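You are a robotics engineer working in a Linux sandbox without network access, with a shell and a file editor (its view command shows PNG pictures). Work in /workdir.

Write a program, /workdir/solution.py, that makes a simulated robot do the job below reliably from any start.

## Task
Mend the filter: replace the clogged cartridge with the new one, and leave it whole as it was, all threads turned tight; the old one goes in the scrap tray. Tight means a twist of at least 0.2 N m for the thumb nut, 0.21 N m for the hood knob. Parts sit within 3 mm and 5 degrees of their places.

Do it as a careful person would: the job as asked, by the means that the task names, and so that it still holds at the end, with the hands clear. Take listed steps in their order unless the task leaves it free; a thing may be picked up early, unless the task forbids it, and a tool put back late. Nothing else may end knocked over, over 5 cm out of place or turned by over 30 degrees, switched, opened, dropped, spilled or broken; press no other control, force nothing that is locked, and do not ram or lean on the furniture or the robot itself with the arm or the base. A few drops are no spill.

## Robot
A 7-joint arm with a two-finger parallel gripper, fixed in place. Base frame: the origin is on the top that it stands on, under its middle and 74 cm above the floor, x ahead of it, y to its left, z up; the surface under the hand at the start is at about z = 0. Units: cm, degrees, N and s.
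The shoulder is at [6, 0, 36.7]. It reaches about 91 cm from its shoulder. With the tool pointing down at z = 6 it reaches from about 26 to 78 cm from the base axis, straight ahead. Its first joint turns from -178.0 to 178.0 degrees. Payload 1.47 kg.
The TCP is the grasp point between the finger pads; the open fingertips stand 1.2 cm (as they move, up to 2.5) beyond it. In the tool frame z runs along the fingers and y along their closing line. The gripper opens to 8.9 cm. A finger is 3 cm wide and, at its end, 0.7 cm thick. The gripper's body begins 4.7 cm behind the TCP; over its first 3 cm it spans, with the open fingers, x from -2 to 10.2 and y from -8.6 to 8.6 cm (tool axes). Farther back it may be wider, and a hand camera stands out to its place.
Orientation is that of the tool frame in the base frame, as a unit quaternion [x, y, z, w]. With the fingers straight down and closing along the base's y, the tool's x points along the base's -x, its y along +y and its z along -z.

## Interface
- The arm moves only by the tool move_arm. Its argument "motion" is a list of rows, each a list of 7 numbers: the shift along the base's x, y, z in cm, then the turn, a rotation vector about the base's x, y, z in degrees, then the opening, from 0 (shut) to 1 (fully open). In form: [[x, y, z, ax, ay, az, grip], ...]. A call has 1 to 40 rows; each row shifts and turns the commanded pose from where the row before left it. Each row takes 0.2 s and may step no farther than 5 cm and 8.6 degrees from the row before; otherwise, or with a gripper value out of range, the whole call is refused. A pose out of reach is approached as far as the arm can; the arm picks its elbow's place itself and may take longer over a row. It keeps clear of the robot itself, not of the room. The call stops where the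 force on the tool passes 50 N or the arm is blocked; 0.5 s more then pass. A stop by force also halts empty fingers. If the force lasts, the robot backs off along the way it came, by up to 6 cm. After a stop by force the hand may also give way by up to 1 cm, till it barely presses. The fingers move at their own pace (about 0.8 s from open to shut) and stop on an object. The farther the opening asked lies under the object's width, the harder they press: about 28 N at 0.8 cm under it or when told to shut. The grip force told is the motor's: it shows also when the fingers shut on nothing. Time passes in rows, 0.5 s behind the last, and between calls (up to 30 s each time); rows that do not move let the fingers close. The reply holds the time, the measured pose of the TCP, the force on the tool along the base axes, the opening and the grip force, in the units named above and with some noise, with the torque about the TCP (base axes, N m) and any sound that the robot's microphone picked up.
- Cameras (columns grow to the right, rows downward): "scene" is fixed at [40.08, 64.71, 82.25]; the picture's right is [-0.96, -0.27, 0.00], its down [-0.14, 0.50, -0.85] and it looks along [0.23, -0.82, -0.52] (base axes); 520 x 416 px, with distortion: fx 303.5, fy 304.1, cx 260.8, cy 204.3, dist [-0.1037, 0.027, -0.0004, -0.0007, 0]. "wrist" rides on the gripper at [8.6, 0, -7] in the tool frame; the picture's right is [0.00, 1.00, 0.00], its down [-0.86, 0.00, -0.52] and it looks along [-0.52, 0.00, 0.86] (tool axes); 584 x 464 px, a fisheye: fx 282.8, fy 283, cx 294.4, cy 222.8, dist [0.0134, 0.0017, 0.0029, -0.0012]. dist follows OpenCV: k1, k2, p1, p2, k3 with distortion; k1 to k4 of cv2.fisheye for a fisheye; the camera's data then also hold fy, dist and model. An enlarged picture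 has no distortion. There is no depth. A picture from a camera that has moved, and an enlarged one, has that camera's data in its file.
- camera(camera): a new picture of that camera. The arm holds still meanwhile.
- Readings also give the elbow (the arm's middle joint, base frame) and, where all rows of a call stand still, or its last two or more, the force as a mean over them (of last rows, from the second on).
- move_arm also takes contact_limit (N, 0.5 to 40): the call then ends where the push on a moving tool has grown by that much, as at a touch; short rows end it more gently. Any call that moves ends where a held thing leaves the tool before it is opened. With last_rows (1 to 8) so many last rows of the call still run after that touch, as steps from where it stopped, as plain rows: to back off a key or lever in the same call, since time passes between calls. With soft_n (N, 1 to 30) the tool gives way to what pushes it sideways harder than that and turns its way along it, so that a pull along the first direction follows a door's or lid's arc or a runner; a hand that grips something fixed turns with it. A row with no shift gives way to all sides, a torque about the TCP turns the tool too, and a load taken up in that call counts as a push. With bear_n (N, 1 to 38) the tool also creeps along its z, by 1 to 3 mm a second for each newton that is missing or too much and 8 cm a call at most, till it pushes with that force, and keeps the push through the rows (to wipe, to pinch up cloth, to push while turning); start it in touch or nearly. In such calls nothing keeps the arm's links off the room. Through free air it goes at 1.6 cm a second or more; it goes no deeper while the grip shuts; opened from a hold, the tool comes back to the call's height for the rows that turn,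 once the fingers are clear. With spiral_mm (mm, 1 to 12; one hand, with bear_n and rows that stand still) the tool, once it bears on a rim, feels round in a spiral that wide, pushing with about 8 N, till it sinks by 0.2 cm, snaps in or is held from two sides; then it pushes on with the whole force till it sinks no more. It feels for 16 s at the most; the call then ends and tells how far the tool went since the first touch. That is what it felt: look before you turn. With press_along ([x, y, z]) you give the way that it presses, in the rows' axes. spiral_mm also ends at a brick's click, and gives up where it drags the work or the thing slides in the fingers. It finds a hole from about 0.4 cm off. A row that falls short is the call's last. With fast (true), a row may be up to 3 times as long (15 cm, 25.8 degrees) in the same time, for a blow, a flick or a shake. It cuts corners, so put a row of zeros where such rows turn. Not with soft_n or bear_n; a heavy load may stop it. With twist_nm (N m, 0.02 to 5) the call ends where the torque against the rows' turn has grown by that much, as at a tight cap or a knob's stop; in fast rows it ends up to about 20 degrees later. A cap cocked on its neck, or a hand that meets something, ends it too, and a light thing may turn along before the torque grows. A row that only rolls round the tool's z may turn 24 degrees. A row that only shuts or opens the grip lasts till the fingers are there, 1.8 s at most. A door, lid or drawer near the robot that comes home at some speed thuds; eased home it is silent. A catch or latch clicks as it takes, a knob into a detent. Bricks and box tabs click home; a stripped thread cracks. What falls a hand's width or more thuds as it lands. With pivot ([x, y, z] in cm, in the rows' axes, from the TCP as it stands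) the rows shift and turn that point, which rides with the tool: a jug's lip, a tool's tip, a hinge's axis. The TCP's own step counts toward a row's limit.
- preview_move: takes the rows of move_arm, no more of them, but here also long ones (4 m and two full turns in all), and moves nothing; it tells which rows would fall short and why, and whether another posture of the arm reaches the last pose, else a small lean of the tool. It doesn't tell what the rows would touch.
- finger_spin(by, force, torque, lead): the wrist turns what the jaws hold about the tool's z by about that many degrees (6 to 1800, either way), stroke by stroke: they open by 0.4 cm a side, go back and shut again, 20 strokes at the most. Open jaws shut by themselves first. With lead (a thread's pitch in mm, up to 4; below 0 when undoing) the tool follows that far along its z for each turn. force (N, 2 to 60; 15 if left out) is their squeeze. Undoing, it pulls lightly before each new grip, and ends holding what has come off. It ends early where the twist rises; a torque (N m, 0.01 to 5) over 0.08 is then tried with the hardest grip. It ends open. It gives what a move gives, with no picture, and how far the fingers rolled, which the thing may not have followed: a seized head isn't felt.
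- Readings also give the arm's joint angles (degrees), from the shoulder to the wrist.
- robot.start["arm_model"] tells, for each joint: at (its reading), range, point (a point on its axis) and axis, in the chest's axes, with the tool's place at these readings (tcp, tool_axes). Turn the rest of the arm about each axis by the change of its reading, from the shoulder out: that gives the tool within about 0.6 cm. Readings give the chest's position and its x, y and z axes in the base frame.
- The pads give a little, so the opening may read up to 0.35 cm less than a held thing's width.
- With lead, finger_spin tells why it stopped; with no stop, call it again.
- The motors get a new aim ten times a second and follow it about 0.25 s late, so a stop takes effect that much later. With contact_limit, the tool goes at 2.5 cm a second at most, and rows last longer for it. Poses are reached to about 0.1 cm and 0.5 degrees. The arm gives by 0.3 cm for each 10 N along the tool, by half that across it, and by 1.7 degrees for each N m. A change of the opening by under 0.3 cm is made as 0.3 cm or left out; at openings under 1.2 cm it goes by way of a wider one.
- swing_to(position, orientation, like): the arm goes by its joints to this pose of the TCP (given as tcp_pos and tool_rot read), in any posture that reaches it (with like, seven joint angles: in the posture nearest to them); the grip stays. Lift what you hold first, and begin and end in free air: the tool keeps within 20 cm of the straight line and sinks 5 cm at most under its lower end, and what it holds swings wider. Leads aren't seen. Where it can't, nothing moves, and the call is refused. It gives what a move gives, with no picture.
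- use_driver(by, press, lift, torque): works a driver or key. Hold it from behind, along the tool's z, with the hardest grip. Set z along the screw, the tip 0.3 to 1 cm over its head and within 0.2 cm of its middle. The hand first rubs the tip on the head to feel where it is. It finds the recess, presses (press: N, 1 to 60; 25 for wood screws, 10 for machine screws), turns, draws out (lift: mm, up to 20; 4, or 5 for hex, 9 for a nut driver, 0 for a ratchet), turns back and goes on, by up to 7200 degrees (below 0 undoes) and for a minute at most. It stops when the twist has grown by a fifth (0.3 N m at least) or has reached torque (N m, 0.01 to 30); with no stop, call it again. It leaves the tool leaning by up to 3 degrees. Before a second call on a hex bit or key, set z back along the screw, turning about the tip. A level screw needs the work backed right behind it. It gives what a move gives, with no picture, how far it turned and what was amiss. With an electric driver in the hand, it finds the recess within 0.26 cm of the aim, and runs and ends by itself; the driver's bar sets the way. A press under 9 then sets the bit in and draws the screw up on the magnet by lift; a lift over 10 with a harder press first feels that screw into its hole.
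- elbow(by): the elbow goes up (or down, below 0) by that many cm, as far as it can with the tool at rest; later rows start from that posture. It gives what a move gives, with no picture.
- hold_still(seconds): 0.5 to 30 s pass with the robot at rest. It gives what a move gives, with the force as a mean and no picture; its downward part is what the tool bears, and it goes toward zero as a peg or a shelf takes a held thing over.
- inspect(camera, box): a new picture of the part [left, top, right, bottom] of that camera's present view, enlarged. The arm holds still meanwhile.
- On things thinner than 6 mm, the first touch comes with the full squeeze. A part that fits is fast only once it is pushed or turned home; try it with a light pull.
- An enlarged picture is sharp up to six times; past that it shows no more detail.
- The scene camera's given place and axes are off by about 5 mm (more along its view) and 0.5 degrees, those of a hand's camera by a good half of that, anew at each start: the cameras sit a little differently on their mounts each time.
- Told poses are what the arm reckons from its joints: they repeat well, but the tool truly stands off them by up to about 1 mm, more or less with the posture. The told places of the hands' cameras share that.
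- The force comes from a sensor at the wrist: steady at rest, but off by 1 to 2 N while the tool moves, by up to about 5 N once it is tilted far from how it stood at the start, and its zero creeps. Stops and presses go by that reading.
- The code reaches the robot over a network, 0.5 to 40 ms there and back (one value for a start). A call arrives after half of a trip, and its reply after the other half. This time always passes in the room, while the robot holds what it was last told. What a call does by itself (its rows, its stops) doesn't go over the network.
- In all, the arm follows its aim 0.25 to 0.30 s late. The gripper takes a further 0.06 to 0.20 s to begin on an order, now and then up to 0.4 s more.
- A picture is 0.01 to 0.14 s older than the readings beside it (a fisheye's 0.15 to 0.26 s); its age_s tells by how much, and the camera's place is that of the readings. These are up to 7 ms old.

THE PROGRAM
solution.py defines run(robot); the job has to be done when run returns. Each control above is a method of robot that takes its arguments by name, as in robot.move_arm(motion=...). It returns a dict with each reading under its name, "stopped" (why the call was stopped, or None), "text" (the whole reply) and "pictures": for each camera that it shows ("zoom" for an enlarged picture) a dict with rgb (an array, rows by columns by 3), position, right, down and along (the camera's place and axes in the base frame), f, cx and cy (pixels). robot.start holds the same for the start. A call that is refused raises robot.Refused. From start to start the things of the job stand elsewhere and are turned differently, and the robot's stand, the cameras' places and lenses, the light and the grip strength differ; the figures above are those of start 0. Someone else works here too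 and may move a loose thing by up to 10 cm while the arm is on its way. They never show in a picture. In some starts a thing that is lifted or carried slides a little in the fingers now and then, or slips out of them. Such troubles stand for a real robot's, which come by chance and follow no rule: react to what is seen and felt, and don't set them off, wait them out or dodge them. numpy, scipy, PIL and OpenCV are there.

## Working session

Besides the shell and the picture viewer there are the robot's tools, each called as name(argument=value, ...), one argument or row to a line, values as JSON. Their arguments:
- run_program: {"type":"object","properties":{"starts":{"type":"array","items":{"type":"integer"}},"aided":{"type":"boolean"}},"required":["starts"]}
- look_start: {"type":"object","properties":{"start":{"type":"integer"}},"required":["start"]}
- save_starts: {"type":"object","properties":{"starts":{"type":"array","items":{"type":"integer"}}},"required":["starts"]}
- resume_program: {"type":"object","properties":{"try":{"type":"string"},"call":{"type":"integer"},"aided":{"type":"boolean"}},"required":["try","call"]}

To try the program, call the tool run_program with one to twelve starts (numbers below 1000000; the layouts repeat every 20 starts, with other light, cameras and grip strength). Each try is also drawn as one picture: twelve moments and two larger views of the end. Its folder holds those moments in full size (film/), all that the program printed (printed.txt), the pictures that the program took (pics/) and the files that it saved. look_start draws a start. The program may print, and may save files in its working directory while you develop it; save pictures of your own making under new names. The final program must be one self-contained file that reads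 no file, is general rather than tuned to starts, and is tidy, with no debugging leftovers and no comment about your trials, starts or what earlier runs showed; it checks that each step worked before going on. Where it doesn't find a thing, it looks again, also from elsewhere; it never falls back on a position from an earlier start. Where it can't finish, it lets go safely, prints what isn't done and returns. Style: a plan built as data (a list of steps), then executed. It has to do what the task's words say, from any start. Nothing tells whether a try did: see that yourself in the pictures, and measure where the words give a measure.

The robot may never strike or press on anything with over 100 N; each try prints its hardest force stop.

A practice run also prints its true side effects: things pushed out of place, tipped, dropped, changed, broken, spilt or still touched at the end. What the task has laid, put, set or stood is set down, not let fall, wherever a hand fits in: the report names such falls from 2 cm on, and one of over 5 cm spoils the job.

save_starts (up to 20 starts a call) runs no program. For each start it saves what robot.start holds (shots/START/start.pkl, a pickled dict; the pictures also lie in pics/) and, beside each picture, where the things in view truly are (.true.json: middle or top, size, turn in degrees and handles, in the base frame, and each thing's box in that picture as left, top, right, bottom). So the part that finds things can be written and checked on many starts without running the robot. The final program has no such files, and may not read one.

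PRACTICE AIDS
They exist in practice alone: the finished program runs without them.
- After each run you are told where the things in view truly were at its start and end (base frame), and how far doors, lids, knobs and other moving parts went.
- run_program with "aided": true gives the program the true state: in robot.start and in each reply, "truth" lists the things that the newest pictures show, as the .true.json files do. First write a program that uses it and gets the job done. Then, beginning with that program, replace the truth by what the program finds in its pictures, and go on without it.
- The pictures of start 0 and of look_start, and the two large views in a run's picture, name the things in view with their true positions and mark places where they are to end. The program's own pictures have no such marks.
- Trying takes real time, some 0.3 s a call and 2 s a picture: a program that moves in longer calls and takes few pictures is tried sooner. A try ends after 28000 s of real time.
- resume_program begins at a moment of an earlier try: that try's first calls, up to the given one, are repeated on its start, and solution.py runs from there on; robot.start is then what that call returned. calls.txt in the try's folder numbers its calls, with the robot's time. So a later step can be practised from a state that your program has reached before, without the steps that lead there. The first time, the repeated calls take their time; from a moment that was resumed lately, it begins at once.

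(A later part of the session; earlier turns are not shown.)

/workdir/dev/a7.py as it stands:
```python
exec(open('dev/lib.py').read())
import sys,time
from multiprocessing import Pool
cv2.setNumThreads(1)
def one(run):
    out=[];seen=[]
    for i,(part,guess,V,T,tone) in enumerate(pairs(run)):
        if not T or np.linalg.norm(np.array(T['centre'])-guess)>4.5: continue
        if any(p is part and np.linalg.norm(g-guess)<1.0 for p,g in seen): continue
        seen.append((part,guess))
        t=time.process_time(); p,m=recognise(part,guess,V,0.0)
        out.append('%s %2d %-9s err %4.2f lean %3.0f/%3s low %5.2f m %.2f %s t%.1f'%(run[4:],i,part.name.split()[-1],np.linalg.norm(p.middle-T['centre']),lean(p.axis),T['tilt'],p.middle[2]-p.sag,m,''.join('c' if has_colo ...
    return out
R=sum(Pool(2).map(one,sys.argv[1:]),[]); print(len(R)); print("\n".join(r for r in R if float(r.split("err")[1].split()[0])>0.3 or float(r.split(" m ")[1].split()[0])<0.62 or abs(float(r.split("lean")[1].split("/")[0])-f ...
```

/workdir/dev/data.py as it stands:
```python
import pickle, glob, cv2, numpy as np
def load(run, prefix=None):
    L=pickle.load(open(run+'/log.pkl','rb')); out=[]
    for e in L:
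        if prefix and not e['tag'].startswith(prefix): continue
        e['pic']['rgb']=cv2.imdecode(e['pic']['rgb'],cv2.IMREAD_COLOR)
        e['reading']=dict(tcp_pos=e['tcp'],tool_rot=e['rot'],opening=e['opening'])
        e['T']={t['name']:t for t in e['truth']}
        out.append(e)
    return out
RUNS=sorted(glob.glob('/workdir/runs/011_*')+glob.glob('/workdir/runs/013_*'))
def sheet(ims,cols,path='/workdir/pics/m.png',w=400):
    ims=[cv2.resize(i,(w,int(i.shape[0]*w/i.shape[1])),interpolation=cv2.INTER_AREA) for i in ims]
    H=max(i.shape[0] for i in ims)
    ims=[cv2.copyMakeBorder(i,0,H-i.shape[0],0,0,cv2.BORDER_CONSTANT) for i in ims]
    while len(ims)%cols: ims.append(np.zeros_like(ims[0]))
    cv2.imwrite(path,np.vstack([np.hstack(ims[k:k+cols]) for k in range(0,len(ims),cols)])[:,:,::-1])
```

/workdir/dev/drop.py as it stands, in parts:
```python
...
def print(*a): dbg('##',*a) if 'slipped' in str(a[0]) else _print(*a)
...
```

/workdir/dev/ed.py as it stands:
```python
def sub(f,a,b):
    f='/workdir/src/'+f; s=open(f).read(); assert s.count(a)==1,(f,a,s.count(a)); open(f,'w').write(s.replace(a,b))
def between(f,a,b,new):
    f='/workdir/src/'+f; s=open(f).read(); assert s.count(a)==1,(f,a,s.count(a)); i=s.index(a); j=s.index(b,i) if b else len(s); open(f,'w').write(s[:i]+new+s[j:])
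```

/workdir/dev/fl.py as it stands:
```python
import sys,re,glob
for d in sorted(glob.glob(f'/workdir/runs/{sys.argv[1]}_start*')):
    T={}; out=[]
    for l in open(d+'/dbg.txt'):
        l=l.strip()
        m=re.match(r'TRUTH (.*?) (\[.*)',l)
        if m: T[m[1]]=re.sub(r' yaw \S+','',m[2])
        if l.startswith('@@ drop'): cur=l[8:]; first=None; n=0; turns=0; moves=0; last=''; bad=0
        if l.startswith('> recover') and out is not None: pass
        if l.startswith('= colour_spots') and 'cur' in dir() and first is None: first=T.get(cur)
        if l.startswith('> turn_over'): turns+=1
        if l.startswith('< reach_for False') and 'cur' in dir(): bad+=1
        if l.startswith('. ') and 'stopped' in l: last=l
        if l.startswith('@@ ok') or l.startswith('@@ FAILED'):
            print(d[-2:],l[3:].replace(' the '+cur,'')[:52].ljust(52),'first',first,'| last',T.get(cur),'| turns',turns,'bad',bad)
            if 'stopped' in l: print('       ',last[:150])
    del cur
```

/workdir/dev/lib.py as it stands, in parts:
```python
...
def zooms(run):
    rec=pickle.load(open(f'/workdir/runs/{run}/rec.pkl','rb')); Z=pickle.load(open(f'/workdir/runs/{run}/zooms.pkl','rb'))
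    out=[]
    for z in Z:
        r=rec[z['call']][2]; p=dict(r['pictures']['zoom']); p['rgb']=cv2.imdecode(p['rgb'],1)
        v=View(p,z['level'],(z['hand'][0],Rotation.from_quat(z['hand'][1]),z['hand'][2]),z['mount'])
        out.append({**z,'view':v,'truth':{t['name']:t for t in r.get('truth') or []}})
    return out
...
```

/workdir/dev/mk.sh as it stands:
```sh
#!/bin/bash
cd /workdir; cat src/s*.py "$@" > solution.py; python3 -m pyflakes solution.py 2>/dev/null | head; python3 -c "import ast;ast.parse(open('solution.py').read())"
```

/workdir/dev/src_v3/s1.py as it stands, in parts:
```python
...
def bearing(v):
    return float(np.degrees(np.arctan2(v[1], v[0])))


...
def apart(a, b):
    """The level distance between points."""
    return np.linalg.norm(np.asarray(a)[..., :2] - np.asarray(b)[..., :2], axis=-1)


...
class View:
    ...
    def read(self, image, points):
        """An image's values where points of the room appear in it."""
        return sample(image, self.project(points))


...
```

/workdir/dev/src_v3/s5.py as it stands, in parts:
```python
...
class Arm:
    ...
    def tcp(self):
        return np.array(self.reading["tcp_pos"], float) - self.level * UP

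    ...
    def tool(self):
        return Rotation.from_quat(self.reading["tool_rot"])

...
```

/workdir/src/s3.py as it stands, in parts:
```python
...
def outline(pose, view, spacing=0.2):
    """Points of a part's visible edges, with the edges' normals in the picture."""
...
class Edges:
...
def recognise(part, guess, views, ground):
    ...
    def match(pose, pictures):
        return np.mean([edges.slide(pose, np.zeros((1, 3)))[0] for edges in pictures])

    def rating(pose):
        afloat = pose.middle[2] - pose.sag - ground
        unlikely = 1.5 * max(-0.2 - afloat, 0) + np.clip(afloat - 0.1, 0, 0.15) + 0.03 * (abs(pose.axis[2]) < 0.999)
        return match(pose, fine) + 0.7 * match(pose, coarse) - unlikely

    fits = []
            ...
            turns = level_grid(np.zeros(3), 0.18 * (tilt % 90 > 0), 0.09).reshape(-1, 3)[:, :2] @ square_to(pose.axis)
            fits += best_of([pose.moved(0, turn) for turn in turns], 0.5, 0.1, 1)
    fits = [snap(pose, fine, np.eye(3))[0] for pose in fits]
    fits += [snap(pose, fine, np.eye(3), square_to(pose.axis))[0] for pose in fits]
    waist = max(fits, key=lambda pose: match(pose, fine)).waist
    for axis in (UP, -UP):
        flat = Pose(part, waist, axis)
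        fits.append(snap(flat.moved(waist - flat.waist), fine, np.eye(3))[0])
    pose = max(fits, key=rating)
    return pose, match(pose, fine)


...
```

```bash
cd /workdir; cat > dev/c4.py <<'EOF'
import pickle,numpy as np
R=pickle.load(open('dev/cands.pkl','rb'))
def lean(a): return np.degrees(np.arccos(np.clip(a[2],-1,1)))
def good(f,T): return np.linalg.norm(f['mid']-T['centre'])<0.3 and abs(lean(f['axis'])-T['tilt'])<7
def unl(f): a=f['low']; return 1.5*max(-0.2-a,0)+np.clip(a-0.1,0,0.15)+0.03*(abs(f['axis'][2])<0.999)
N0={}
for r in R: N0.setdefault(r['part'],[]).extend(np.mean(f['n']) for f in r['fits'])
N0={k:np.median(v) for k,v in N0.items()}; print(N0)
R=[r for r in R if any(good(f,r['T']) for f in r['fits'])]; print(len(R))
def ev(name,fn,show=False):
    bad=[];marg=[]
    for r in R:
        s=np.array([fn(f,r['part']) for f in r['fits']]); g=np.array([good(f,r['T']) for f in r['fits']])
        wrong=np.array([abs(lean(f['axis'])-r['T']['tilt'])>25 for f in r['fits']])
        marg.append(s[g].max()-s[wrong].max())
        if not g[s.argmax()]:
            f=r['fits'][s.argmax()]; bad.append('%s#%d %s T%d got %d low %.2f m%.2f'%(r['run'][:3]+r['run'][-2:],r['i'],r['part'][-4:],r['T']['tilt'],lean(f['axis']),f['low'],np.mean(f['fine'])))
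    print(name,len(bad),np.sort(marg)[:14].round(2))
    if show: print('   '+'\n   '.join(bad))
ev('now',lambda f,p:np.mean(f['fine'])+0.7*np.mean(f['coarse'])-unl(f),True)
for th in (0.2,0.3,0.4,0.5):
    ev('sum%.1f'%th,lambda f,p:(np.mean(f['fine'])+0.7*np.mean(f['coarse'])-1.7*th)*np.mean(f['n'])/N0[p]-unl(f),th==0.3)
for k in (0.2,0.4,0.6):
    ev('log%.1f'%k,lambda f,p:np.mean(f['fine'])+0.7*np.mean(f['coarse'])+k*np.log(np.mean(f['n'])+1)-unl(f),k==0.4)
EOF
python3 dev/c4.py
```

```text
{'thumb nut': np.float64(83.0), 'clamp disc': np.float64(104.0), 'hood knob': np.float64(102.5)}
147
now 3 [-0.09 -0.07  0.12  0.14  0.17  0.23  0.23  0.23  0.25  0.25  0.26  0.26
  0.26  0.26]
   03033#39 knob T180 got 172 low 0.15 m0.84
   03333#1  nut T180 got 0 low -0.23 m0.96
   03333#2  nut T180 got 10 low -0.20 m0.93
sum0.2 1 [0.25 0.28 0.29 0.3  0.31 0.34 0.34 0.37 0.37 0.38 0.39 0.4  0.41 0.42]
sum0.3 1 [0.26 0.27 0.27 0.3  0.32 0.33 0.34 0.34 0.34 0.35 0.37 0.38 0.38 0.38]
   03033#39 knob T180 got 172 low 0.15 m0.84
sum0.4 1 [0.22 0.27 0.28 0.28 0.29 0.3  0.3  0.3  0.31 0.32 0.34 0.34 0.34 0.34]
sum0.5 1 [0.18 0.21 0.24 0.25 0.26 0.26 0.28 0.28 0.29 0.29 0.29 0.29 0.3  0.3 ]
log0.2 2 [-0.01  0.01  0.2   0.22  0.23  0.27  0.27  0.28  0.29  0.31  0.31  0.31
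  0.32  0.32]
log0.4 1 [0.07 0.1  0.19 0.25 0.28 0.29 0.3  0.3  0.32 0.34 0.35 0.36 0.36 0.37]
   03033#39 knob T180 got 172 low 0.15 m0.84
log0.6 1 [0.12 0.15 0.19 0.21 0.27 0.33 0.34 0.35 0.35 0.36 0.37 0.39 0.39 0.41]
```

```bash
cd /workdir; cat > /tmp/e.py <<'EOF'
exec(open('dev/ed.py').read())
sub('s3.py','''    def rating(pose):
''','''    def length(pose):
        return sum(len(outline(pose, view, 0.3)[0]) for view in views)

    def rating(pose):
        """A pose counts for more the more edges it explains, and for less if it does not rest on the ground."""
''')
sub('s3.py','''        return match(pose, fine) + 0.7 * match(pose, coarse) - unlikely
''','''        return (match(pose, fine) + 0.7 * match(pose, coarse) - 0.5) * length(pose) / usual - unlikely
''')
sub('s3.py','''    pose = max(fits, key=rating)
''','''    usual = 1 + np.median([length(pose) for pose in fits])
    pose = max(fits, key=rating)
''')
s=open('dev/a7.py').read().replace("if not T or np.linalg.norm(np.array(T['centre'])-guess)>4.5: continue","if not T or np.linalg.norm(np.array(T['centre'])-guess)>3.5 or part.drums[1:]: continue")
open('dev/a7b.py','w').write(s)
EOF
python3 /tmp/e.py; dev/mk.sh; time python3 dev/a7b.py $(cd runs; ls -d 030_* 033_*)
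```

```text
60
start33  0 cartridge err 0.13 lean 179/  0 low -0.08 m 0.96 cc t5.0
start33 69 cartridge err 0.22 lean   1/180 low -0.12 m 0.76 cc t4.5
start34 55 hood      err 0.24 lean  89/ 90 low  0.06 m 0.59 -c t6.8
start36 77 hood      err 4.04 lean  52/  0 low -0.05 m 0.11 -- t7.8
start37 65 hood      err 0.18 lean  90/ 90 low  0.04 m 0.61 cc t7.5
start37 68 hood      err 0.39 lean  91/ 90 low -0.43 m 0.61 -c t8.0
start39 80 hood      err 0.59 lean  20/ 18 low  3.45 m 0.38 cc t7.0
start39 81 hood      err 0.11 lean 162/ 18 low  3.07 m 0.63 cc t6.7
start34  9 hood      err 0.23 lean  90/ 90 low  0.04 m 0.55 cc t8.0
start35 36 hood      err 0.32 lean  90/ 90 low -0.07 m 0.66 cc t6.7
start36 14 hood      err 0.21 lean  90/ 90 low  0.04 m 0.60 cc t7.9
real	3m19.580s
user	6m18.876s
sys	0m2.311s
```

```bash
cd /workdir; dev/mk.sh dev/tail.py dev/drop.py
```

```text
(no output)
```

run_program(
  starts=[52,53,54,55,56,57,58,59,24,27],
  aided=true,
)

```text
start 52: the program ran to its end; ended at 2121 s after 1139 calls; force stops 0; side effects: mf knob on the floor; picture: runs/034_start52/film.png
truly, at the start (base frame, cm): new cartridge middle [75.4, 11.6, 2.8], turned 16.0 degrees; filter hood middle [56.0, -2.0, 7.6], turned 180.0 degrees; hood knob middle [56.0, -2.0, 13.1], turned 180.0 degrees; scrap top [39.5, -0.5, 0.4], turned 180.0 degrees; scrap tray middle [39.5, -0.5, 1.5], turned 180.0 degrees
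truly, at the end (base frame, cm): new cartridge middle [52.3, 7.8, 2.8], turned -61.0 degrees; clamp disc middle [62.7, 5.9, 0.7], turned -147.0 degrees; filter hood middle [47.3, -12.4, 4.6], turned -180.0 degrees; thumb nut middle [99.6, -0.6, 0.7], turned -74.0 degrees; clogged cartridge middle [56.1, -2.0, 5.8], turned -178.0 degrees; scrap top [38.4, -0.4, 0.4], turned 174.0 degrees; leaflet middle [28.1, -29.3, 13.3], turned 168.0 degrees; scrap tray middle [38.4, -0.4, 1.5], turned 174.0 degrees
FAILED thumb nut the thumb nut was not found
FAILED hood knob the hood knob was not found

start 53: the program ran to its end; ended at 2375 s after 1288 calls; force stops 0; side effects: mf knob on the floor; picture: runs/034_start53/film.png
truly, at the start (base frame, cm): new cartridge middle [62.4, -5.3, 2.8], turned 96.0 degrees; filter hood middle [51.0, 3.0, 7.6], turned -180.0 degrees; hood knob middle [51.0, 3.0, 13.1], turned -180.0 degrees; scrap top [34.5, 4.5, 0.4], turned -180.0 degrees; leaflet middle [25.2, -23.7, 13.3], turned -177.0 degrees
truly, at the end (base frame, cm): new cartridge middle [73.4, -14.1, 1.9], turned 141.0 degrees; clamp disc middle [44.3, -5.1, 0.7], turned 137.0 degrees; filter hood middle [59.0, 9.7, 4.6], turned -69.0 degrees; thumb nut middle [45.3, 21.1, 0.7], turned 111.0 degrees; clogged cartridge middle [51.0, 3.0, 5.8], turned 180.0 degrees; scrap top [34.5, 4.5, 0.4], turned -180.0 degrees; scrap tray middle [34.5, 4.5, 1.5], turned -180.0 degrees
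FAILED hood knob the hood knob was not found
FAILED new cartridge the new cartridge could not be picked up upright

start 54: the program ran to its end; ended at 1666 s after 912 calls; force stops 0; side effects: none; picture: runs/034_start54/film.png
truly, at the start (base frame, cm): new cartridge middle [56.1, -15.2, 2.8], turned -157.0 degrees; filter hood middle [46.0, -7.0, 7.6], turned 180.0 degrees; hood knob middle [46.0, -7.0, 13.1], turned 180.0 degrees; scrap top [29.5, -5.5, 0.4], turned 180.0 degrees; scrap tray middle [29.5, -5.5, 1.5], turned 180.0 degrees
truly, at the end (base frame, cm): 
FAILED thumb nut the thumb nut was not found

start 55: the program ran to its end; ended at 1802 s after 1004 calls; force stops 0; side effects: none; picture: runs/034_start55/film.png
truly, at the start (base frame, cm): new cartridge middle [69.3, 15.8, 2.8], turned 120.0 degrees; filter hood middle [56.0, -2.0, 7.6], turned 180.0 degrees; hood knob middle [56.0, -2.0, 13.1], turned 180.0 degrees; scrap top [39.5, -0.5, 0.4], turned 180.0 degrees; leaflet middle [32.7, -21.7, 13.3], turned 176.0 degrees; scrap tray middle [39.5, -0.5, 1.5], turned 180.0 degrees
truly, at the end (base frame, cm): new cartridge middle [59.4, 17.2, 2.8], turned -30.0 degrees; clamp disc middle [44.7, 10.9, 0.7], turned -147.0 degrees; filter hood middle [64.7, -12.4, 4.6], turned -155.0 degrees; thumb nut middle [62.8, 9.7, 0.7], turned 166.0 degrees; hood knob middle [53.7, 11.2, 1.0], turned 28.0 degrees; clogged cartridge middle [56.0, -2.0, 5.8], turned -180.0 degrees; scrap top [39.6, -0.5, 0.4], turned -180.0 degrees; leaflet middle [32.7, -21.7, 13.3], turned 176.0 degrees; scrap tray middle [39.6, -0.5, 1.5], turned -180.0 degrees

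start 56: the program ran to its end; ended at 1899 s after 1049 calls; force stops 0; side effects: none; picture: runs/034_start56/film.png
truly, at the start (base frame, cm): new cartridge middle [49.2, -17.9, 2.8], turned 161.0 degrees; filter hood middle [46.0, -7.0, 7.6], turned 180.0 degrees; hood knob middle [46.0, -7.0, 13.1], turned 180.0 degrees; scrap top [29.5, -5.5, 0.4], turned 180.0 degrees; scrap tray middle [29.5, -5.5, 1.5], turned 180.0 degrees
truly, at the end (base frame, cm): new cartridge middle [49.7, -29.9, 2.8], turned -18.0 degrees; clamp disc middle [36.3, -18.5, 0.7], turned 130.0 degrees; filter hood middle [56.4, -7.1, 4.6], turned -40.0 degrees; thumb nut middle [52.0, 3.3, 0.7], turned -160.0 degrees; hood knob middle [42.4, 2.7, 1.0], turned -133.0 degrees; clogged cartridge middle [46.0, -7.0, 5.8], turned -179.0 degrees; scrap top [29.5, -5.5, 0.4], turned 180.0 degrees; scrap tray middle [29.5, -5.5, 1.5], turned 180.0 degrees

start 57: the program ran to its end; ended at 1552 s after 887 calls; force stops 0; side effects: none; picture: runs/034_start57/film.png
truly, at the start (base frame, cm): new cartridge middle [41.9, -16.3, 2.8], turned 125.0 degrees; filter hood middle [51.0, -7.0, 7.6], turned 180.0 degrees; hood knob middle [51.0, -7.0, 13.1], turned 180.0 degrees; scrap top [34.5, -5.5, 0.4], turned 180.0 degrees; scrap tray middle [34.5, -5.5, 1.5], turned 180.0 degrees; leaflet middle [32.7, -42.1, 13.3], turned 173.0 degrees
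truly, at the end (base frame, cm): new cartridge middle [56.9, -17.4, 2.8], turned 114.0 degrees; clamp disc middle [64.4, 7.3, 0.7], turned 69.0 degrees; filter hood middle [61.6, -7.0, 4.6], turned -97.0 degrees; thumb nut middle [45.7, 2.0, 0.7], turned 37.0 degrees; hood knob middle [52.8, 3.3, 1.0], turned -97.0 degrees; clogged cartridge middle [50.9, -7.0, 5.8], turned -174.0 degrees; scrap top [34.5, -5.5, 0.4], turned 180.0 degrees; scrap tray middle [34.5, -5.5, 1.5], turned 180.0 degrees

start 58: the program ran to its end; ended at 3038 s after 1627 calls; force stops 0; side effects: none; picture: runs/034_start58/film.png
truly, at the start (base frame, cm): new cartridge middle [68.8, -24.4, 2.8], turned -30.0 degrees; filter hood middle [56.0, -17.0, 7.6], turned 180.0 degrees; hood knob middle [56.0, -17.0, 13.1], turned 180.0 degrees; scrap top [39.5, -15.5, 0.4], turned 180.0 degrees; scrap tray middle [39.5, -15.5, 1.5], turned 180.0 degrees
truly, at the end (base frame, cm): new cartridge middle [65.3, -24.7, 1.9], turned -111.0 degrees; clamp disc middle [45.3, -4.2, 0.7], turned 7.0 degrees; filter hood middle [54.8, -10.6, 2.9], turned 83.0 degrees; thumb nut middle [53.3, -2.3, 0.7], turned 158.0 degrees; hood knob middle [60.4, -3.2, 1.0], turned 140.0 degrees; clogged cartridge middle [56.0, -17.0, 5.8], turned -179.0 degrees; scrap top [39.5, -15.5, 0.4], turned -180.0 degrees; leaflet middle [20.3, -33.4, 13.3], turned 180.0 degrees; scrap tray middle [39.5, -15.5, 1.5], turned -180.0 degrees
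FAILED new cartridge the new cartridge could not be picked up upright
FAILED filter hood the filter hood was not found

start 59: the program ran to its end; ended at 2051 s after 1136 calls; force stops 0; side effects: none; picture: runs/034_start59/film.png
truly, at the start (base frame, cm): new cartridge middle [65.1, -0.1, 2.8], turned 126.0 degrees; filter hood middle [46.0, -17.0, 7.6], turned 180.0 degrees; hood knob middle [46.0, -17.0, 13.1], turned 180.0 degrees; scrap top [29.5, -15.5, 0.4], turned 180.0 degrees; scrap tray middle [29.5, -15.5, 1.5], turned 180.0 degrees
truly, at the end (base frame, cm): new cartridge middle [55.2, -24.7, 2.8], turned 27.0 degrees; clamp disc middle [38.2, -26.1, 0.7], turned 162.0 degrees; filter hood middle [47.9, -6.6, 4.6], turned 136.0 degrees; thumb nut middle [59.9, -35.2, 0.7], turned 74.0 degrees; hood knob middle [56.5, -17.1, 1.0], turned -167.0 degrees; clogged cartridge middle [46.0, -17.0, 5.8], turned -172.0 degrees; scrap top [29.5, -15.5, 0.4], turned 180.0 degrees; scrap tray middle [29.5, -15.5, 1.5], turned 180.0 degrees
FAILED thumb nut the thumb nut could not be picked up upright

start 24: the program ran to its end; ended at 3188 s after 1726 calls; force stops 1, the hardest at 50 N; side effects: mf cartridge on the floor; mf disc on the floor; picture: runs/034_start24/film.png
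truly, at the start (base frame, cm): new cartridge middle [37.4, -43.1, 2.8], turned -167.0 degrees; filter hood middle [43.1, -33.2, 7.6], turned -45.0 degrees; hood knob middle [43.1, -33.2, 13.1], turned -45.0 degrees; scrap top [53.7, -46.0, 0.4], turned -45.0 degrees
truly, at the end (base frame, cm): filter hood middle [35.1, -40.0, 4.6], turned 31.0 degrees; thumb nut middle [36.5, -25.1, 0.7], turned -150.0 degrees; hood knob middle [12.8, 4.3, 1.0], turned 57.0 degrees; clogged cartridge middle [43.1, -33.2, 5.8], turned -44.0 degrees; scrap top [53.7, -46.0, 0.4], turned -45.0 degrees; scrap tray middle [53.7, -46.0, 1.5], turned -45.0 degrees
FAILED clamp disc the clamp disc was not found
FAILED hood knob the arm was stopped on its way
FAILED new cartridge the new cartridge was not found

start 27: the program ran to its end; ended at 1563 s after 879 calls; force stops 0; side effects: none; picture: runs/034_start27/film.png
truly, at the start (base frame, cm): new cartridge middle [52.0, 7.3, 2.8], turned -42.0 degrees; filter hood middle [51.0, -12.0, 7.6], turned 180.0 degrees; hood knob middle [51.0, -12.0, 13.1], turned 180.0 degrees; scrap top [34.5, -10.5, 0.4], turned 180.0 degrees; leaflet middle [21.4, -33.9, 13.3], turned -163.0 degrees; scrap tray middle [34.5, -10.5, 1.5], turned 180.0 degrees
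truly, at the end (base frame, cm):
```

```bash
cd /workdir; python3 dev/fl.py 034
```

```text
24 ok thumb nut 188                                     first [56.9, -30.9, 0.7] tilt 0 | last [36.5, -25.1, 0.7] tilt 0 | turns 1 bad 0
24 FAILED clamp disc was not found                      first [37.9, -43.5, 6.2] tilt 0 | last [37.8, -43.4, 6.2] tilt 0 | turns 0 bad 0
24 FAILED hood knob the arm was stopped on its way      first [12.8, 4.3, 1.0] tilt 0 | last [12.8, 4.3, 1.0] tilt 0 | turns 0 bad 0
        . 1064 t1985 [59.06, -15.25, 10.18] h-75 p0.2 F [0.3, 0.1, 0.4] Tz 0.01 o 5.14 0.0 stopped in row 2: the force on the tool passed its
24 FAILED new cartridge was not found                   first [16.1, -49.4, 2.0] tilt 90 | last [-49.0, 13.0, -72.0] tilt 90 | turns 0 bad 0
24 ok filter hood 192                                   first [33.2, -50.9, 2.9] tilt 90 | last [35.1, -40.0, 4.6] tilt 0 | turns 1 bad 0
27 ok thumb nut 294                                     first [74.7, -20.0, 0.7] tilt 180 | last [59.0, -18.8, 0.7] tilt 0 | turns 2 bad 0
27 ok clamp disc 125                                    first [56.4, -2.8, 0.7] tilt 0 | last [66.4, -17.6, 0.7] tilt 0 | turns 0 bad 0
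27 ok hood knob 210                                     first [59.0, -22.9, 1.6] tilt 90 | last [61.4, -9.9, 1.0] tilt 0 | turns 1 bad 0
27 ok new cartridge 194                                 first [52.0, 7.2, 2.0] tilt 90 | last [66.6, -3.9, 2.8] tilt 180 | turns 1 bad 0
27 ok filter hood 308                                   first [47.4, -2.1, 4.6] tilt 0 | last [47.4, -2.1, 4.6] tilt 0 | turns 2 bad 0
52 FAILED thumb nut was not found                       first [67.3, 9.0, 0.7] tilt 0 | last [99.6, -0.6, 0.7] tilt 0 | turns 0 bad 1
52 ok clamp disc 380                                    first [53.5, -13.4, 1.0] tilt 160 | last [62.7, 5.9, 0.7] tilt 0 | turns 2 bad 1
52 FAILED hood knob was not found                       first [-119.5, 122.2, -72.4] tilt 90 | last [-119.5, 122.2, -72.4] tilt 90 | turns 0 bad 0
52 ok new cartridge 197                                 first [66.1, 9.6, 2.0] tilt 90 | last [52.3, 7.8, 2.8] tilt 0 | turns 1 bad 0
52 ok filter hood 245                                   first [67.5, -10.3, 2.9] tilt 90 | last [47.3, -12.4, 4.6] tilt 0 | turns 1 bad 0
53 ok thumb nut 275                                     first [45.5, -1.2, 1.3] tilt 90 | last [41.3, 14.4, 0.7] tilt 0 | turns 2 bad 0
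53 ok clamp disc 264                                    first [47.5, 12.7, 0.7] tilt 180 | last [44.3, -5.1, 0.7] tilt 0 | turns 1 bad 0
53 FAILED hood knob was not found                       first [471.0, 0.4, -72.4] tilt 90 | last [471.0, 0.4, -72.4] tilt 90 | turns 0 bad 0
53 FAILED new cartridge could not be picked up upright  first [73.4, -14.1, 1.9] tilt 90 | last [73.4, -14.1, 1.9] tilt 90 | turns 0 bad 12
53 ok filter hood 250                                   first [59.3, -2.7, 2.9] tilt 90 | last [59.0, 9.7, 4.6] tilt 0 | turns 1 bad 0
54 FAILED thumb nut was not found                       first [9.3, -9.0, 1.3] tilt 90 | last [9.3, -9.0, 1.3] tilt 90 | turns 0 bad 0
54 ok clamp disc 378                                    first [46.2, 4.5, 1.0] tilt 165 | last [38.3, -16.2, 0.7] tilt 0 | turns 2 bad 1
54 ok hood knob 305                                     first [42.5, 0.8, 1.0] tilt 180 | last [47.9, 3.4, 1.0] tilt 0 | turns 2 bad 0
54 ok new cartridge 192                                 first [57.5, -13.9, 2.0] tilt 90 | last [65.8, -15.1, 2.8] tilt 180 | turns 1 bad 0
54 ok filter hood 266                                   first [55.4, -2.7, 4.6] tilt 0 | last [55.4, -2.7, 4.6] tilt 0 | turns 1 bad 0
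55 ok thumb nut 371                                     first [62.1, 4.2, 0.7] tilt 180 | last [62.8, 9.7, 0.7] tilt 0 | turns 3 bad 0
55 ok clamp disc 247                                    first [48.3, -2.4, 0.7] tilt 0 | last [45.4, 10.6, 0.7] tilt 0 | turns 1 bad 3
55 ok hood knob 282                                     first [52.3, 4.8, 1.0] tilt 180 | last [53.6, 11.3, 1.0] tilt 0 | turns 2 bad 0
55 ok new cartridge 346                                 first [47.3, 8.5, 2.0] tilt 90 | last [59.4, 17.2, 2.8] tilt 0 | turns 3 bad 0
55 ok filter hood 118                                   first [63.9, -3.0, 4.6] tilt 0 | last [64.7, -12.4, 4.6] tilt 0 | turns 0 bad 0
56 ok thumb nut 278                                     first [60.6, -2.4, 0.7] tilt 180 | last [52.0, 3.3, 0.7] tilt 0 | turns 2 bad 0
56 ok clamp disc 126                                    first [41.7, -14.6, 0.7] tilt 0 | last [36.3, -18.5, 0.7] tilt 0 | turns 0 bad 0
56 ok hood knob 380                                     first [56.5, 13.5, 1.0] tilt 180 | last [42.4, 2.7, 1.0] tilt 0 | turns 2 bad 1
56 ok new cartridge 406                                 first [75.3, -20.3, 2.0] tilt 90 | last [51.9, -17.5, 2.8] tilt 0 | turns 2 bad 2
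56 ok filter hood 276                                   first [67.4, 14.6, 2.9] tilt 90 | last [56.4, -7.1, 4.6] tilt 0 | turns 1 bad 0
57 ok thumb nut 126                                     first [40.2, 7.6, 0.7] tilt 0 | last [45.7, 2.0, 0.7] tilt 0 | turns 0 bad 0
57 ok clamp disc 187                                    first [56.6, -13.9, 0.7] tilt 180 | last [60.7, 4.6, 0.7] tilt 0 | turns 1 bad 0
57 ok hood knob 353                                     first [53.9, 9.5, 1.0] tilt 180 | last [52.8, 3.3, 1.0] tilt 0 | turns 2 bad 1
57 ok new cartridge 109                                 first [43.2, -17.5, 2.8] tilt 0 | last [56.9, -17.4, 2.8] tilt 0 | turns 0 bad 0
57 ok filter hood 355                                   first [59.1, 7.2, 2.9] tilt 90 | last [61.6, -7.0, 4.6] tilt 0 | turns 1 bad 0
58 ok thumb nut 473                                     first [53.9, -11.3, 0.7] tilt 180 | last [53.4, -2.2, 0.7] tilt 0 | turns 4 bad 0
58 ok clamp disc 139                                    first [51.3, -10.6, 0.7] tilt 0 | last [45.3, -4.2, 0.7] tilt 0 | turns 0 bad 0
58 ok hood knob 506                                     first [65.4, -5.2, 1.0] tilt 0 | last [60.5, -4.3, 1.0] tilt 0 | turns 3 bad 1
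58 FAILED new cartridge could not be picked up upright  first [74.7, -24.6, 2.0] tilt 90 | last [56.0, -16.9, 29.1] tilt 90 | turns 6 bad 6
58 FAILED filter hood was not found                     first [54.8, -10.6, 2.9] tilt 90 | last [54.8, -10.6, 2.9] tilt 90 | turns 0 bad 0
59 FAILED thumb nut could not be picked up upright      first [59.9, -35.2, 0.7] tilt 180 | last [59.9, -35.2, 0.7] tilt 180 | turns 0 bad 12
59 ok clamp disc 351                                    first [53.2, -12.0, 0.7] tilt 180 | last [38.2, -26.1, 0.7] tilt 0 | turns 2 bad 0
59 ok hood knob 121                                     first [67.4, -7.3, 1.0] tilt 0 | last [56.5, -17.1, 1.0] tilt 0 | turns 0 bad 0
59 ok new cartridge 206                                 first [61.5, -8.1, 2.0] tilt 90 | last [55.2, -24.7, 2.8] tilt 0 | turns 1 bad 0
59 ok filter hood 308                                   first [52.8, -4.5, 4.6] tilt 0 | last [47.9, -6.6, 4.6] tilt 0 | turns 1 bad 1
```

```bash
cd /workdir; awk '/@@ drop thumb/,/@@ FAILED thumb/' runs/034_start52/dbg.txt | grep -v "hover\|close_view" | cut -c1-190 | awk '/> reach_for/{n++} n>=2' | head -24; echo; grep -B14 -A2 "passed its" runs/034_start24/dbg.txt | cut -c1-190
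```

```text
  > reach_for thumb nut grasp [67.4  8.8  2.7] h57 w2.6 p0 turn0
    . 328 t510 [67.36, 8.74, 20.93] h27 p-0.3 F [-0.3, -0.7, -0.1] Tz 0.01 o 4.56 0.1 
    . 329 t512 [67.4, 8.9, 21.09] h58 p-0.3 F [0.1, -0.5, 0.5] Tz 0.0 o 3.77 0.1 
    . 330 t518 [67.35, 8.93, 8.56] h57 p-0.3 F [0.0, -0.5, 0.4] Tz 0.02 o 3.77 0.0 contact_limit=6 
    . 331 t519 [67.35, 8.92, 8.57] h57 p-0.3 F [0.0, -0.5, 0.6] Tz 0.02 o 3.77 0.0 
    . 332 t520 [67.48, 8.82, 8.47] h57 p-0.3 F [0.1, -0.5, 0.6] Tz 0.0 o 3.77 0.0 
    . 333 t523 [67.49, 8.82, 2.79] h57 p-0.3 F [-0.2, -0.7, 0.2] Tz 0.01 o 3.77 0.1 contact_limit=5 
    . 334 t524 [67.51, 8.82, 2.82] h57 p-0.3 F [-0.4, -0.8, 0.5] Tz 0.0 o 2.57 18.8 
  < reach_for True
  . 335 t526 [67.44, 8.8, 16.99] h57 p-0.3 F [-0.3, -0.5, 0.2] Tz 0.0 o 2.57 18.7 
. 336 t527 [62.01, 1.55, 17.01] h57 p-0.3 F [0.0, -0.1, -0.6] Tz 0.0 o 2.57 18.5 
. 337 t528 [62.05, 1.59, 17.0] h57 p1.8 F [-0.6, -0.1, 0.0] Tz 0.0 o 2.57 18.5 
. 338 t529 [62.05, 1.56, 17.01] h57 p1.8 F [-0.2, -0.7, 0.0] Tz 0.0 o 8.88 0.1  heard: thud
. 340 t532 [61.99, 1.61, 21.1] h57 p1.8 F [-0.1, -0.6, -0.1] Tz 0.0 o 8.88 0.1 
. 341 t532 [62.05, 1.53, 21.08] h57 p-0.1 F [-0.1, -0.6, 0.3] Tz 0.01 o 8.88 0.1 
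> recover thumb nut
## The thumb nut slipped out of the fingers; looking for it.
  > search thumb nut [62.05  1.53 21.02]
    . 343 t536 [61.97, 1.59, 32.15] h57 p0.1 F [0.1, -0.6, 0.4] Tz 0.0 o 8.88 0.1 
    . 344 t538 [60.33, 6.17, 32.09] h112 p-0.1 F [0.0, -1.0, 0.0] Tz 0.0 o 8.88 0.1 
    . 345 t540 [60.19, 6.22, 32.1] h112 p-0.1 F [0.1, -0.9, -0.1] Tz 0.0 o 8.88 0.0 
    . 346 camera
       TRUTH thumb nut [99.6, -0.6, 0.7] yaw -74.0 tilt 0
    . 347 t544 [67.02, 1.75, 32.08] h1 p-0.1 F [0.0, -0.7, 0.3] Tz 0.0 o 8.88 0.0 

          . 1055 t1966 [59.06, -15.32, 9.85] h55 p0.2 F [0.0, -0.2, 0.3] Tz 0.01 o 5.14 0.1 
        . 1056 inspect
      < close_view .
      > close_view hood knob [ 59.09 -15.36   1.95] -74.57
        > hover [ 59.09 -15.36   9.9 ] -74.57 5.20
          . 1057 t1968 [59.03, -15.31, 20.99] h55 p0.1 F [-0.2, -0.1, 0.0] Tz 0.02 o 5.14 0.0 
          . 1058 t1969 [59.13, -15.37, 20.98] h-75 p0.2 F [0.3, -0.1, 0.5] Tz 0.01 o 5.14 0.1 
          . 1059 t1974 [59.08, -15.35, 9.99] h-75 p0.2 F [0.0, 0.0, 0.6] Tz 0.01 o 5.14 0.0 contact_limit=6 
          . 1060 t1976 [59.07, -15.35, 10.0] h-75 p0.2 F [0.1, 0.1, 0.6] Tz 0.01 o 5.14 0.1 
          . 1061 t1977 [59.09, -15.33, 9.86] h-75 p0.2 F [0.0, 0.1, 0.5] Tz 0.01 o 5.14 0.0 
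          . 1062 t1978 [59.08, -15.34, 9.87] h-75 p0.2 F [0.0, 0.1, 0.4] Tz 0.01 o 5.14 0.1 
        . 1063 inspect
      < close_view .
      = recognise (d knob@[ 58.03 -14.11   2.63] lean 110/-23, 0.14)
    . 1064 t1985 [59.06, -15.25, 10.18] h-75 p0.2 F [0.3, 0.1, 0.4] Tz 0.01 o 5.14 0.0 stopped in row 2: the force on the tool passed its
## FAILED hood knob the arm was stopped on its way
@@ FAILED hood knob the arm was stopped on its way
```

```bash
cd /workdir; f(){ awk "/@@ drop $2/,/@@ FAILED $2/" runs/034_start$1/dbg.txt | awk '/> reach_for/{n++; p=1} p&&n>1&&n<='$3' {print} /< reach_for/{p=0}' | grep -E "reach_for|contact_limit=5|o [0-9.]+ [12][0-9]" | sed 's/^ *//' | cut -c1-170; echo; }; f 53 new 5; f 58 new 8; f 59 thumb 5
```

```text
> reach_for new cartridge grasp [ 73.5 -13.    3.1] h79 w6.1 p0 turn0
. 932 t1689 [73.55, -13.12, 12.49] h79 p0.0 F [0.3, -0.1, 0.1] Tz -0.03 o 7.24 0.1 contact_limit=5 
. 933 t1692 [73.56, -13.07, 5.44] h79 p-0.1 F [0.8, -0.3, 0.7] Tz 0.0 o 7.24 0.1 contact_limit=5 stopped in row 17: the force on the tool changed b
< reach_for False
> reach_for new cartridge grasp [ 73.1 -13.2   2.6] h109 w6.8 p0 turn0
. 947 t1722 [73.04, -13.22, 12.13] h109 p0.2 F [0.0, 0.2, -0.4] Tz -0.02 o 7.96 0.0 contact_limit=5 
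. 948 t1726 [73.0, -13.23, 5.43] h109 p-0.1 F [0.3, 0.0, 0.5] Tz -0.03 o 7.96 0.0 contact_limit=5 stopped in row 15: the force on the tool changed b
< reach_for False
> reach_for new cartridge grasp [ 73.  -13.1   4.8] h119 w6.6 p0 turn0
. 966 t1761 [72.98, -13.14, 13.82] h119 p0.1 F [0.4, -0.1, 0.1] Tz -0.03 o 7.84 0.1 contact_limit=5 
. 967 t1766 [73.08, -13.16, 5.4] h119 p-0.1 F [0.0, 0.6, 1.6] Tz -0.05 o 7.84 0.2 contact_limit=5 stopped in row 18: the force on the tool changed b
< reach_for False
> reach_for new cartridge grasp [ 73.8 -13.2   4. ] h69 w5.5 p0 turn0
. 987 t1802 [73.81, -13.38, 14.44] h64 p0.2 F [0.6, 0.0, 0.2] Tz -0.03 o 6.76 0.1 contact_limit=5 
. 988 t1807 [73.98, -13.4, 5.43] h64 p0.2 F [0.6, -0.2, 0.2] Tz -0.03 o 6.76 0.0 contact_limit=5 stopped in row 20: the force on the tool changed b
< reach_for False

> reach_for new cartridge grasp [ 74.7 -24.4   3. ] h2 w4.2 p0 turn0
< reach_for False
> reach_for new cartridge grasp [ 74.7 -24.4   2.7] h-88 w5.7 p0 turn0
< reach_for False
> reach_for new cartridge grasp [ 74.7 -24.4   4.7] h-88 w5.7 p0 turn0
< reach_for False
> reach_for new cartridge grasp [ 74.7 -24.4   2.6] h-38 w6.5 p0 turn0
< reach_for False
> reach_for new cartridge grasp [ 74.7 -24.4   2.4] h52 w6.8 p0 turn0
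< reach_for False
> reach_for new cartridge grasp [ 75.7 -24.3   4. ] h2 w4.3 p0 turn0
< reach_for False
> reach_for new cartridge grasp [ 73.7 -24.4   4. ] h2 w4.3 p0 turn0
. 1014 t1890 [73.74, -24.33, 3.8] h2 p0.2 F [-0.6, 1.0, 0.8] Tz 0.01 o 5.47 0.1 contact_limit=5 
. 1015 t1891 [73.74, -24.34, 3.88] h2 p0.2 F [-0.3, 0.7, 2.6] Tz 0.01 o 3.89 28.2 
. 1016 t1892 [73.75, -24.35, 3.88] h2 p0.2 F [-1.1, 0.9, 3.4] Tz 0.01 o 3.89 16.9 
< reach_for True

> reach_for thumb nut grasp [ 59.7 -34.8   2.7] h110 w2.6 p-10 turn80
. 349 t548 [59.7, -34.85, 4.63] h110 p-10.1 F [-0.2, 0.7, 0.4] Tz -0.03 o 3.74 0.1 contact_limit=5 stopped in row 36: the force on the tool changed b
< reach_for False
> reach_for thumb nut grasp [ 59.6 -34.9   2.5] h120 w2.6 p-9 turn79
. 370 t582 [59.69, -34.9, 4.75] h120 p-8.6 F [-0.1, 0.5, 1.0] Tz -0.03 o 3.74 0.0 contact_limit=5 stopped in row 34: the force on the tool changed b
< reach_for False
> reach_for thumb nut grasp [ 59.8 -34.8   2.5] h90 w2.6 p-10 turn80
. 389 t615 [59.85, -34.79, 4.57] h90 p-9.9 F [0.2, 0.1, 0.1] Tz -0.03 o 3.74 0.1 contact_limit=5 stopped in row 35: the force on the tool changed b
< reach_for False
> reach_for thumb nut grasp [ 59.9 -34.8   2.7] h80 w2.6 p-10 turn80
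. 407 t647 [59.96, -34.79, 4.59] h80 p-10.0 F [0.1, 0.5, 0.6] Tz 0.0 o 3.74 0.1 contact_limit=5 stopped in row 36: the force on the tool changed b
< reach_for False
```

```bash
cd /workdir; cat > dev/c5.py <<'EOF'
exec(open('dev/lib.py').read())
import sys
ims=[]
for spec in sys.argv[1:]:
    run,name,x,y=spec.split(',')
    Z=[z for z in zooms(run) if z['who']=='close_view' and name in z['part'] and apart(z['point'],[float(x),float(y),0])<2.5]
    print(spec,len(Z),[ (z['view'].tcp.round(0),round(bearing(z['view'].tool.apply([1,0,0])))) for z in Z[:2]])
    ims.append(np.vstack([cv2.resize(z['view'].rgb,(320,320),interpolation=cv2.INTER_AREA) for z in Z[:2]]))
cv2.imwrite('/tmp/a.png',np.hstack(ims)[...,::-1])
EOF
python3 dev/c5.py 034_start53,new,73.4,-14.1 034_start59,nut,59.9,-35.2 034_start58,hood,54.8,-10.6 034_start24,knob,59.1,-15.4; awk "/@@ drop new/,/@@ FAILED new/" runs/034_start58/dbg.txt | grep -E "> turn_over|< locate" | cut -c1-150 | tail -12;  awk "/@@ drop filter/,/@@ FAILED filter/" runs/034_start58/dbg.txt | grep -E "colour_spots|recognise|has_col" | cut -c1-150 | head -14; awk "/@@ drop new/,/@@ FAILED new/" runs/034_start53/dbg.txt | grep -E "< locate|recogn" | cut -c1-150 | head -5
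```

```text
034_start53,new,73.4,-14.1 26 [(array([ 73., -14.,  34.]), -111), (array([ 73., -14.,  34.]), -47)]
034_start59,nut,59.9,-35.2 34 [(array([ 59., -33.,  32.]), 91), (array([ 59., -33.,  32.]), 21)]
034_start58,hood,54.8,-10.6 10 [(array([ 53., -10.,  15.]), 39), (array([ 53., -10.,  15.]), -31)]
034_start24,knob,59.1,-15.4 2 [(array([ 59., -15.,  10.]), 55), (array([ 59., -15.,  10.]), -75)]
  < locate tridge@[ 77.46 -24.41   1.89] lean 90/179
  > turn_over tridge@[ 77.46 -24.41   1.89] lean 90/179 grasp [ 73.7 -24.4   4. ] h2 w4.3 p0 turn0
  < locate tridge@[ 68.62 -25.73   1.81] lean 89/160
  > turn_over tridge@[ 68.62 -25.73   1.81] lean 89/160 grasp [ 66.  -24.8   2.9] h-21 w4.1 p0 turn0
  < locate tridge@[ 67.74 -25.38   1.79] lean 89/160
  > turn_over tridge@[ 67.74 -25.38   1.79] lean 89/160 grasp [ 65.2 -24.5   2.9] h-21 w4.1 p0 turn0
  < locate tridge@[ 67.68 -25.33   1.79] lean 89/160
  > turn_over tridge@[ 67.68 -25.33   1.79] lean 89/160 grasp [ 65.1 -24.4   2.9] h-21 w4.1 p0 turn0
  < locate tridge@[ 67.71 -25.27   1.79] lean 89/160
  > turn_over tridge@[ 67.71 -25.27   1.79] lean 89/160 grasp [ 65.1 -24.3   2.9] h-20 w4.1 p0 turn0
  < locate tridge@[ 67.78 -25.45   1.81] lean 89/160
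  > turn_over tridge@[ 67.78 -25.45   1.81] lean 89/160 grasp [ 65.2 -24.5   2.9] h-21 w4.0 p0 turn0
    = colour_spots ([50.25 -9.72  2.9 ], [ 58.75 -10.72   2.9 ], [ 53.75 -14.72  14.9 ])
      = recognise (r hood@[48.03 -9.62  3.13] lean 92/-6, 0.28)
      = has_colour True
      = recognise (r hood@[ 59.23 -10.83   3.04] lean 90/174, 0.78)
      = has_colour False
      = has_colour False
      = recognise (r hood@[50.28 -9.92  3.1 ] lean 92/-6, 0.56)
      = has_colour False
      = has_colour False
      = recognise (r hood@[49.4  -8.61 13.22] lean 66/-89, 0.29)
      = has_colour False
      = has_colour False
    = colour_spots ([ 52.94 -10.85   5.9 ], [60.44 -8.85  2.9 ], [ 57.94 -14.85  11.9 ])
      = recognise (r hood@[ 59.07 -10.79   2.52] lean 86/174, 0.70)
  < locate tridge@[62.44 -5.36  0.  ] lean 0/0
      = recognise (tridge@[ 71.65 -16.23   2.33] lean 90/53, 0.63)
      = recognise (tridge@[ 71.58 -16.18   2.31] lean 90/51, 0.64)
  < locate tridge@[ 75.01 -11.88   2.28] lean 90/-129
      = recognise (tridge@[ 71.69 -16.32   1.93] lean 89/52, 0.66)
```

View /tmp/a.png

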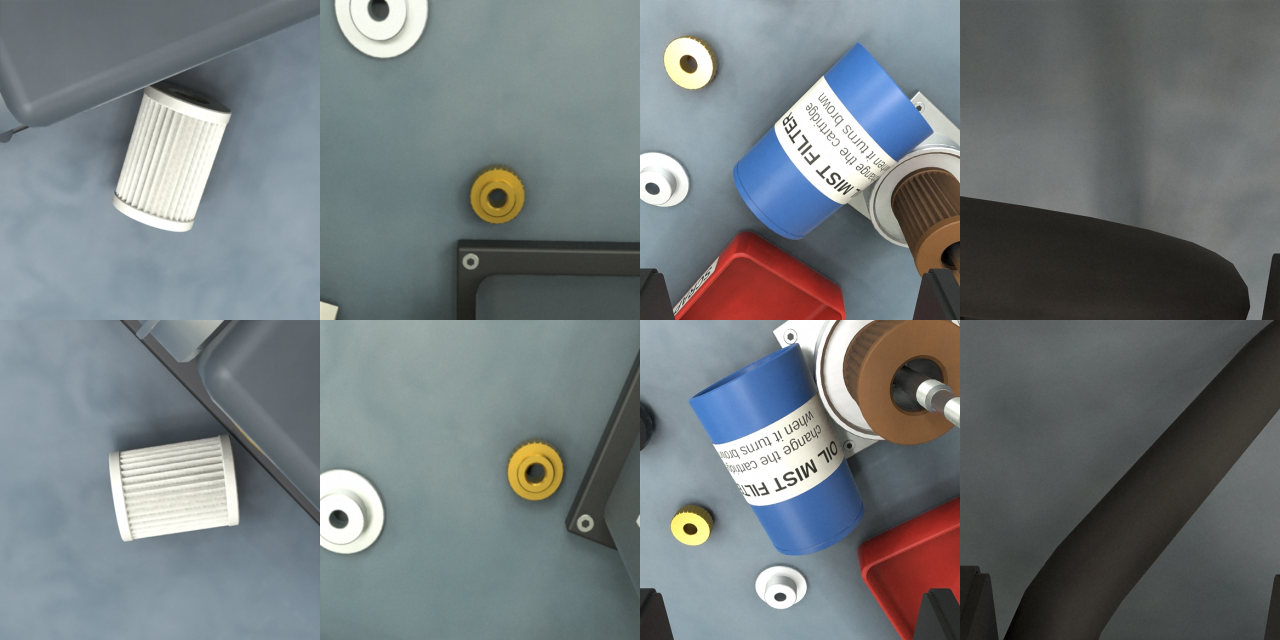

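```bash
cd /workdir; python3 - <<'EOF'
import pickle,cv2,numpy as np
rec=pickle.load(open('runs/034_start24/rec.pkl','rb'))
for n in (1057,1058,1059,1062,1064,1065,1066):
    name,k,r=rec[n]
    print(n,name,len(k.get('motion',[])),np.round(k.get('motion',[[0]])[0],2), r.get('joint angles'), r.get('elbow'))
print(rec[1064][2]['text'][:700])
EOF
sed -n 1064,1068p runs/034_start24/calls.txt | cut -c1-200
```

```text
1057 move_arm 4 [0.   0.   2.78 0.   0.   0.   0.58] [-33.5, 24.3, 19.4, 106.5, -10.0, 50.8, -64.5] [20.79, -7.7, 61.4]
1058 move_arm 6 [  0.     0.     0.    -0.    -0.   -21.67   0.58] [-15.6, 23.2, -0.6, 106.5, 0.1, 50.3, 58.9] [21.79, -4.4, 61.59]
1059 move_arm 23 [ 0.    0.   -0.48  0.    0.    0.    0.58] [-15.2, 35.0, -0.9, 108.7, 0.6, 36.3, 58.4] [26.41, -5.6, 57.7]
1062 move_arm 2 [0.   0.   0.   0.   0.   0.   0.58] [-15.2, 35.2, -0.9, 108.6, 0.6, 36.1, 58.3] [26.41, -5.61, 57.59]
1064 move_arm 7 [0.   0.   3.16 0.   0.   0.   0.58] [-15.1, 34.7, -1.0, 108.8, 0.7, 36.4, 58.4] [26.29, -5.6, 57.81]
1065 move_arm 2 [0.   0.   0.   0.16 0.02 0.   0.76] [-15.1, 34.7, -1.0, 108.8, 0.6, 36.4, 58.4] [26.29, -5.6, 57.81]
1066 move_arm 7 [0.   0.   3.11 0.   0.   0.   0.76] [-14.1, 16.0, -2.2, 97.9, 0.6, 66.2, 58.4] [18.71, -3.4, 63.39]
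clock: 1985.4
tcp_pos: [59.06, -15.25, 10.18]
tool_rot: [0.794, -0.607, 0.001, 0.001]
wrist_force: [0.3, 0.1, 0.4]
wrist_torque: [0.0, 0.05, 0.01]
opening: 5.14
finger_force: 0.0
joint angles: [-15.1, 34.7, -1.0, 108.8, 0.7, 36.4, 58.4]
elbow: [26.29, -5.6, 57.81]
joints allow a turn about the tool's z of: [150.0, -270.0]
chest position: [-0.01, 0.01, 36.7]
chest axes: [[1.0, 0.0, 0.0], [0.0, 1.0, 0.0], [0.0, 0.0, 1.0]]
stops so far: 1, the hardest at 50 N
stopped in row 2: the force on the tool passed its limit at 50 N (the readings are from after the stop); the commanded pose is now the measured one
1064 1985.4 s move_arm
1065 1986.3 s move_arm
1066 1988.2 s move_arm
1067 1988.9 s move_arm
1068 1991.7 s move_arm
```

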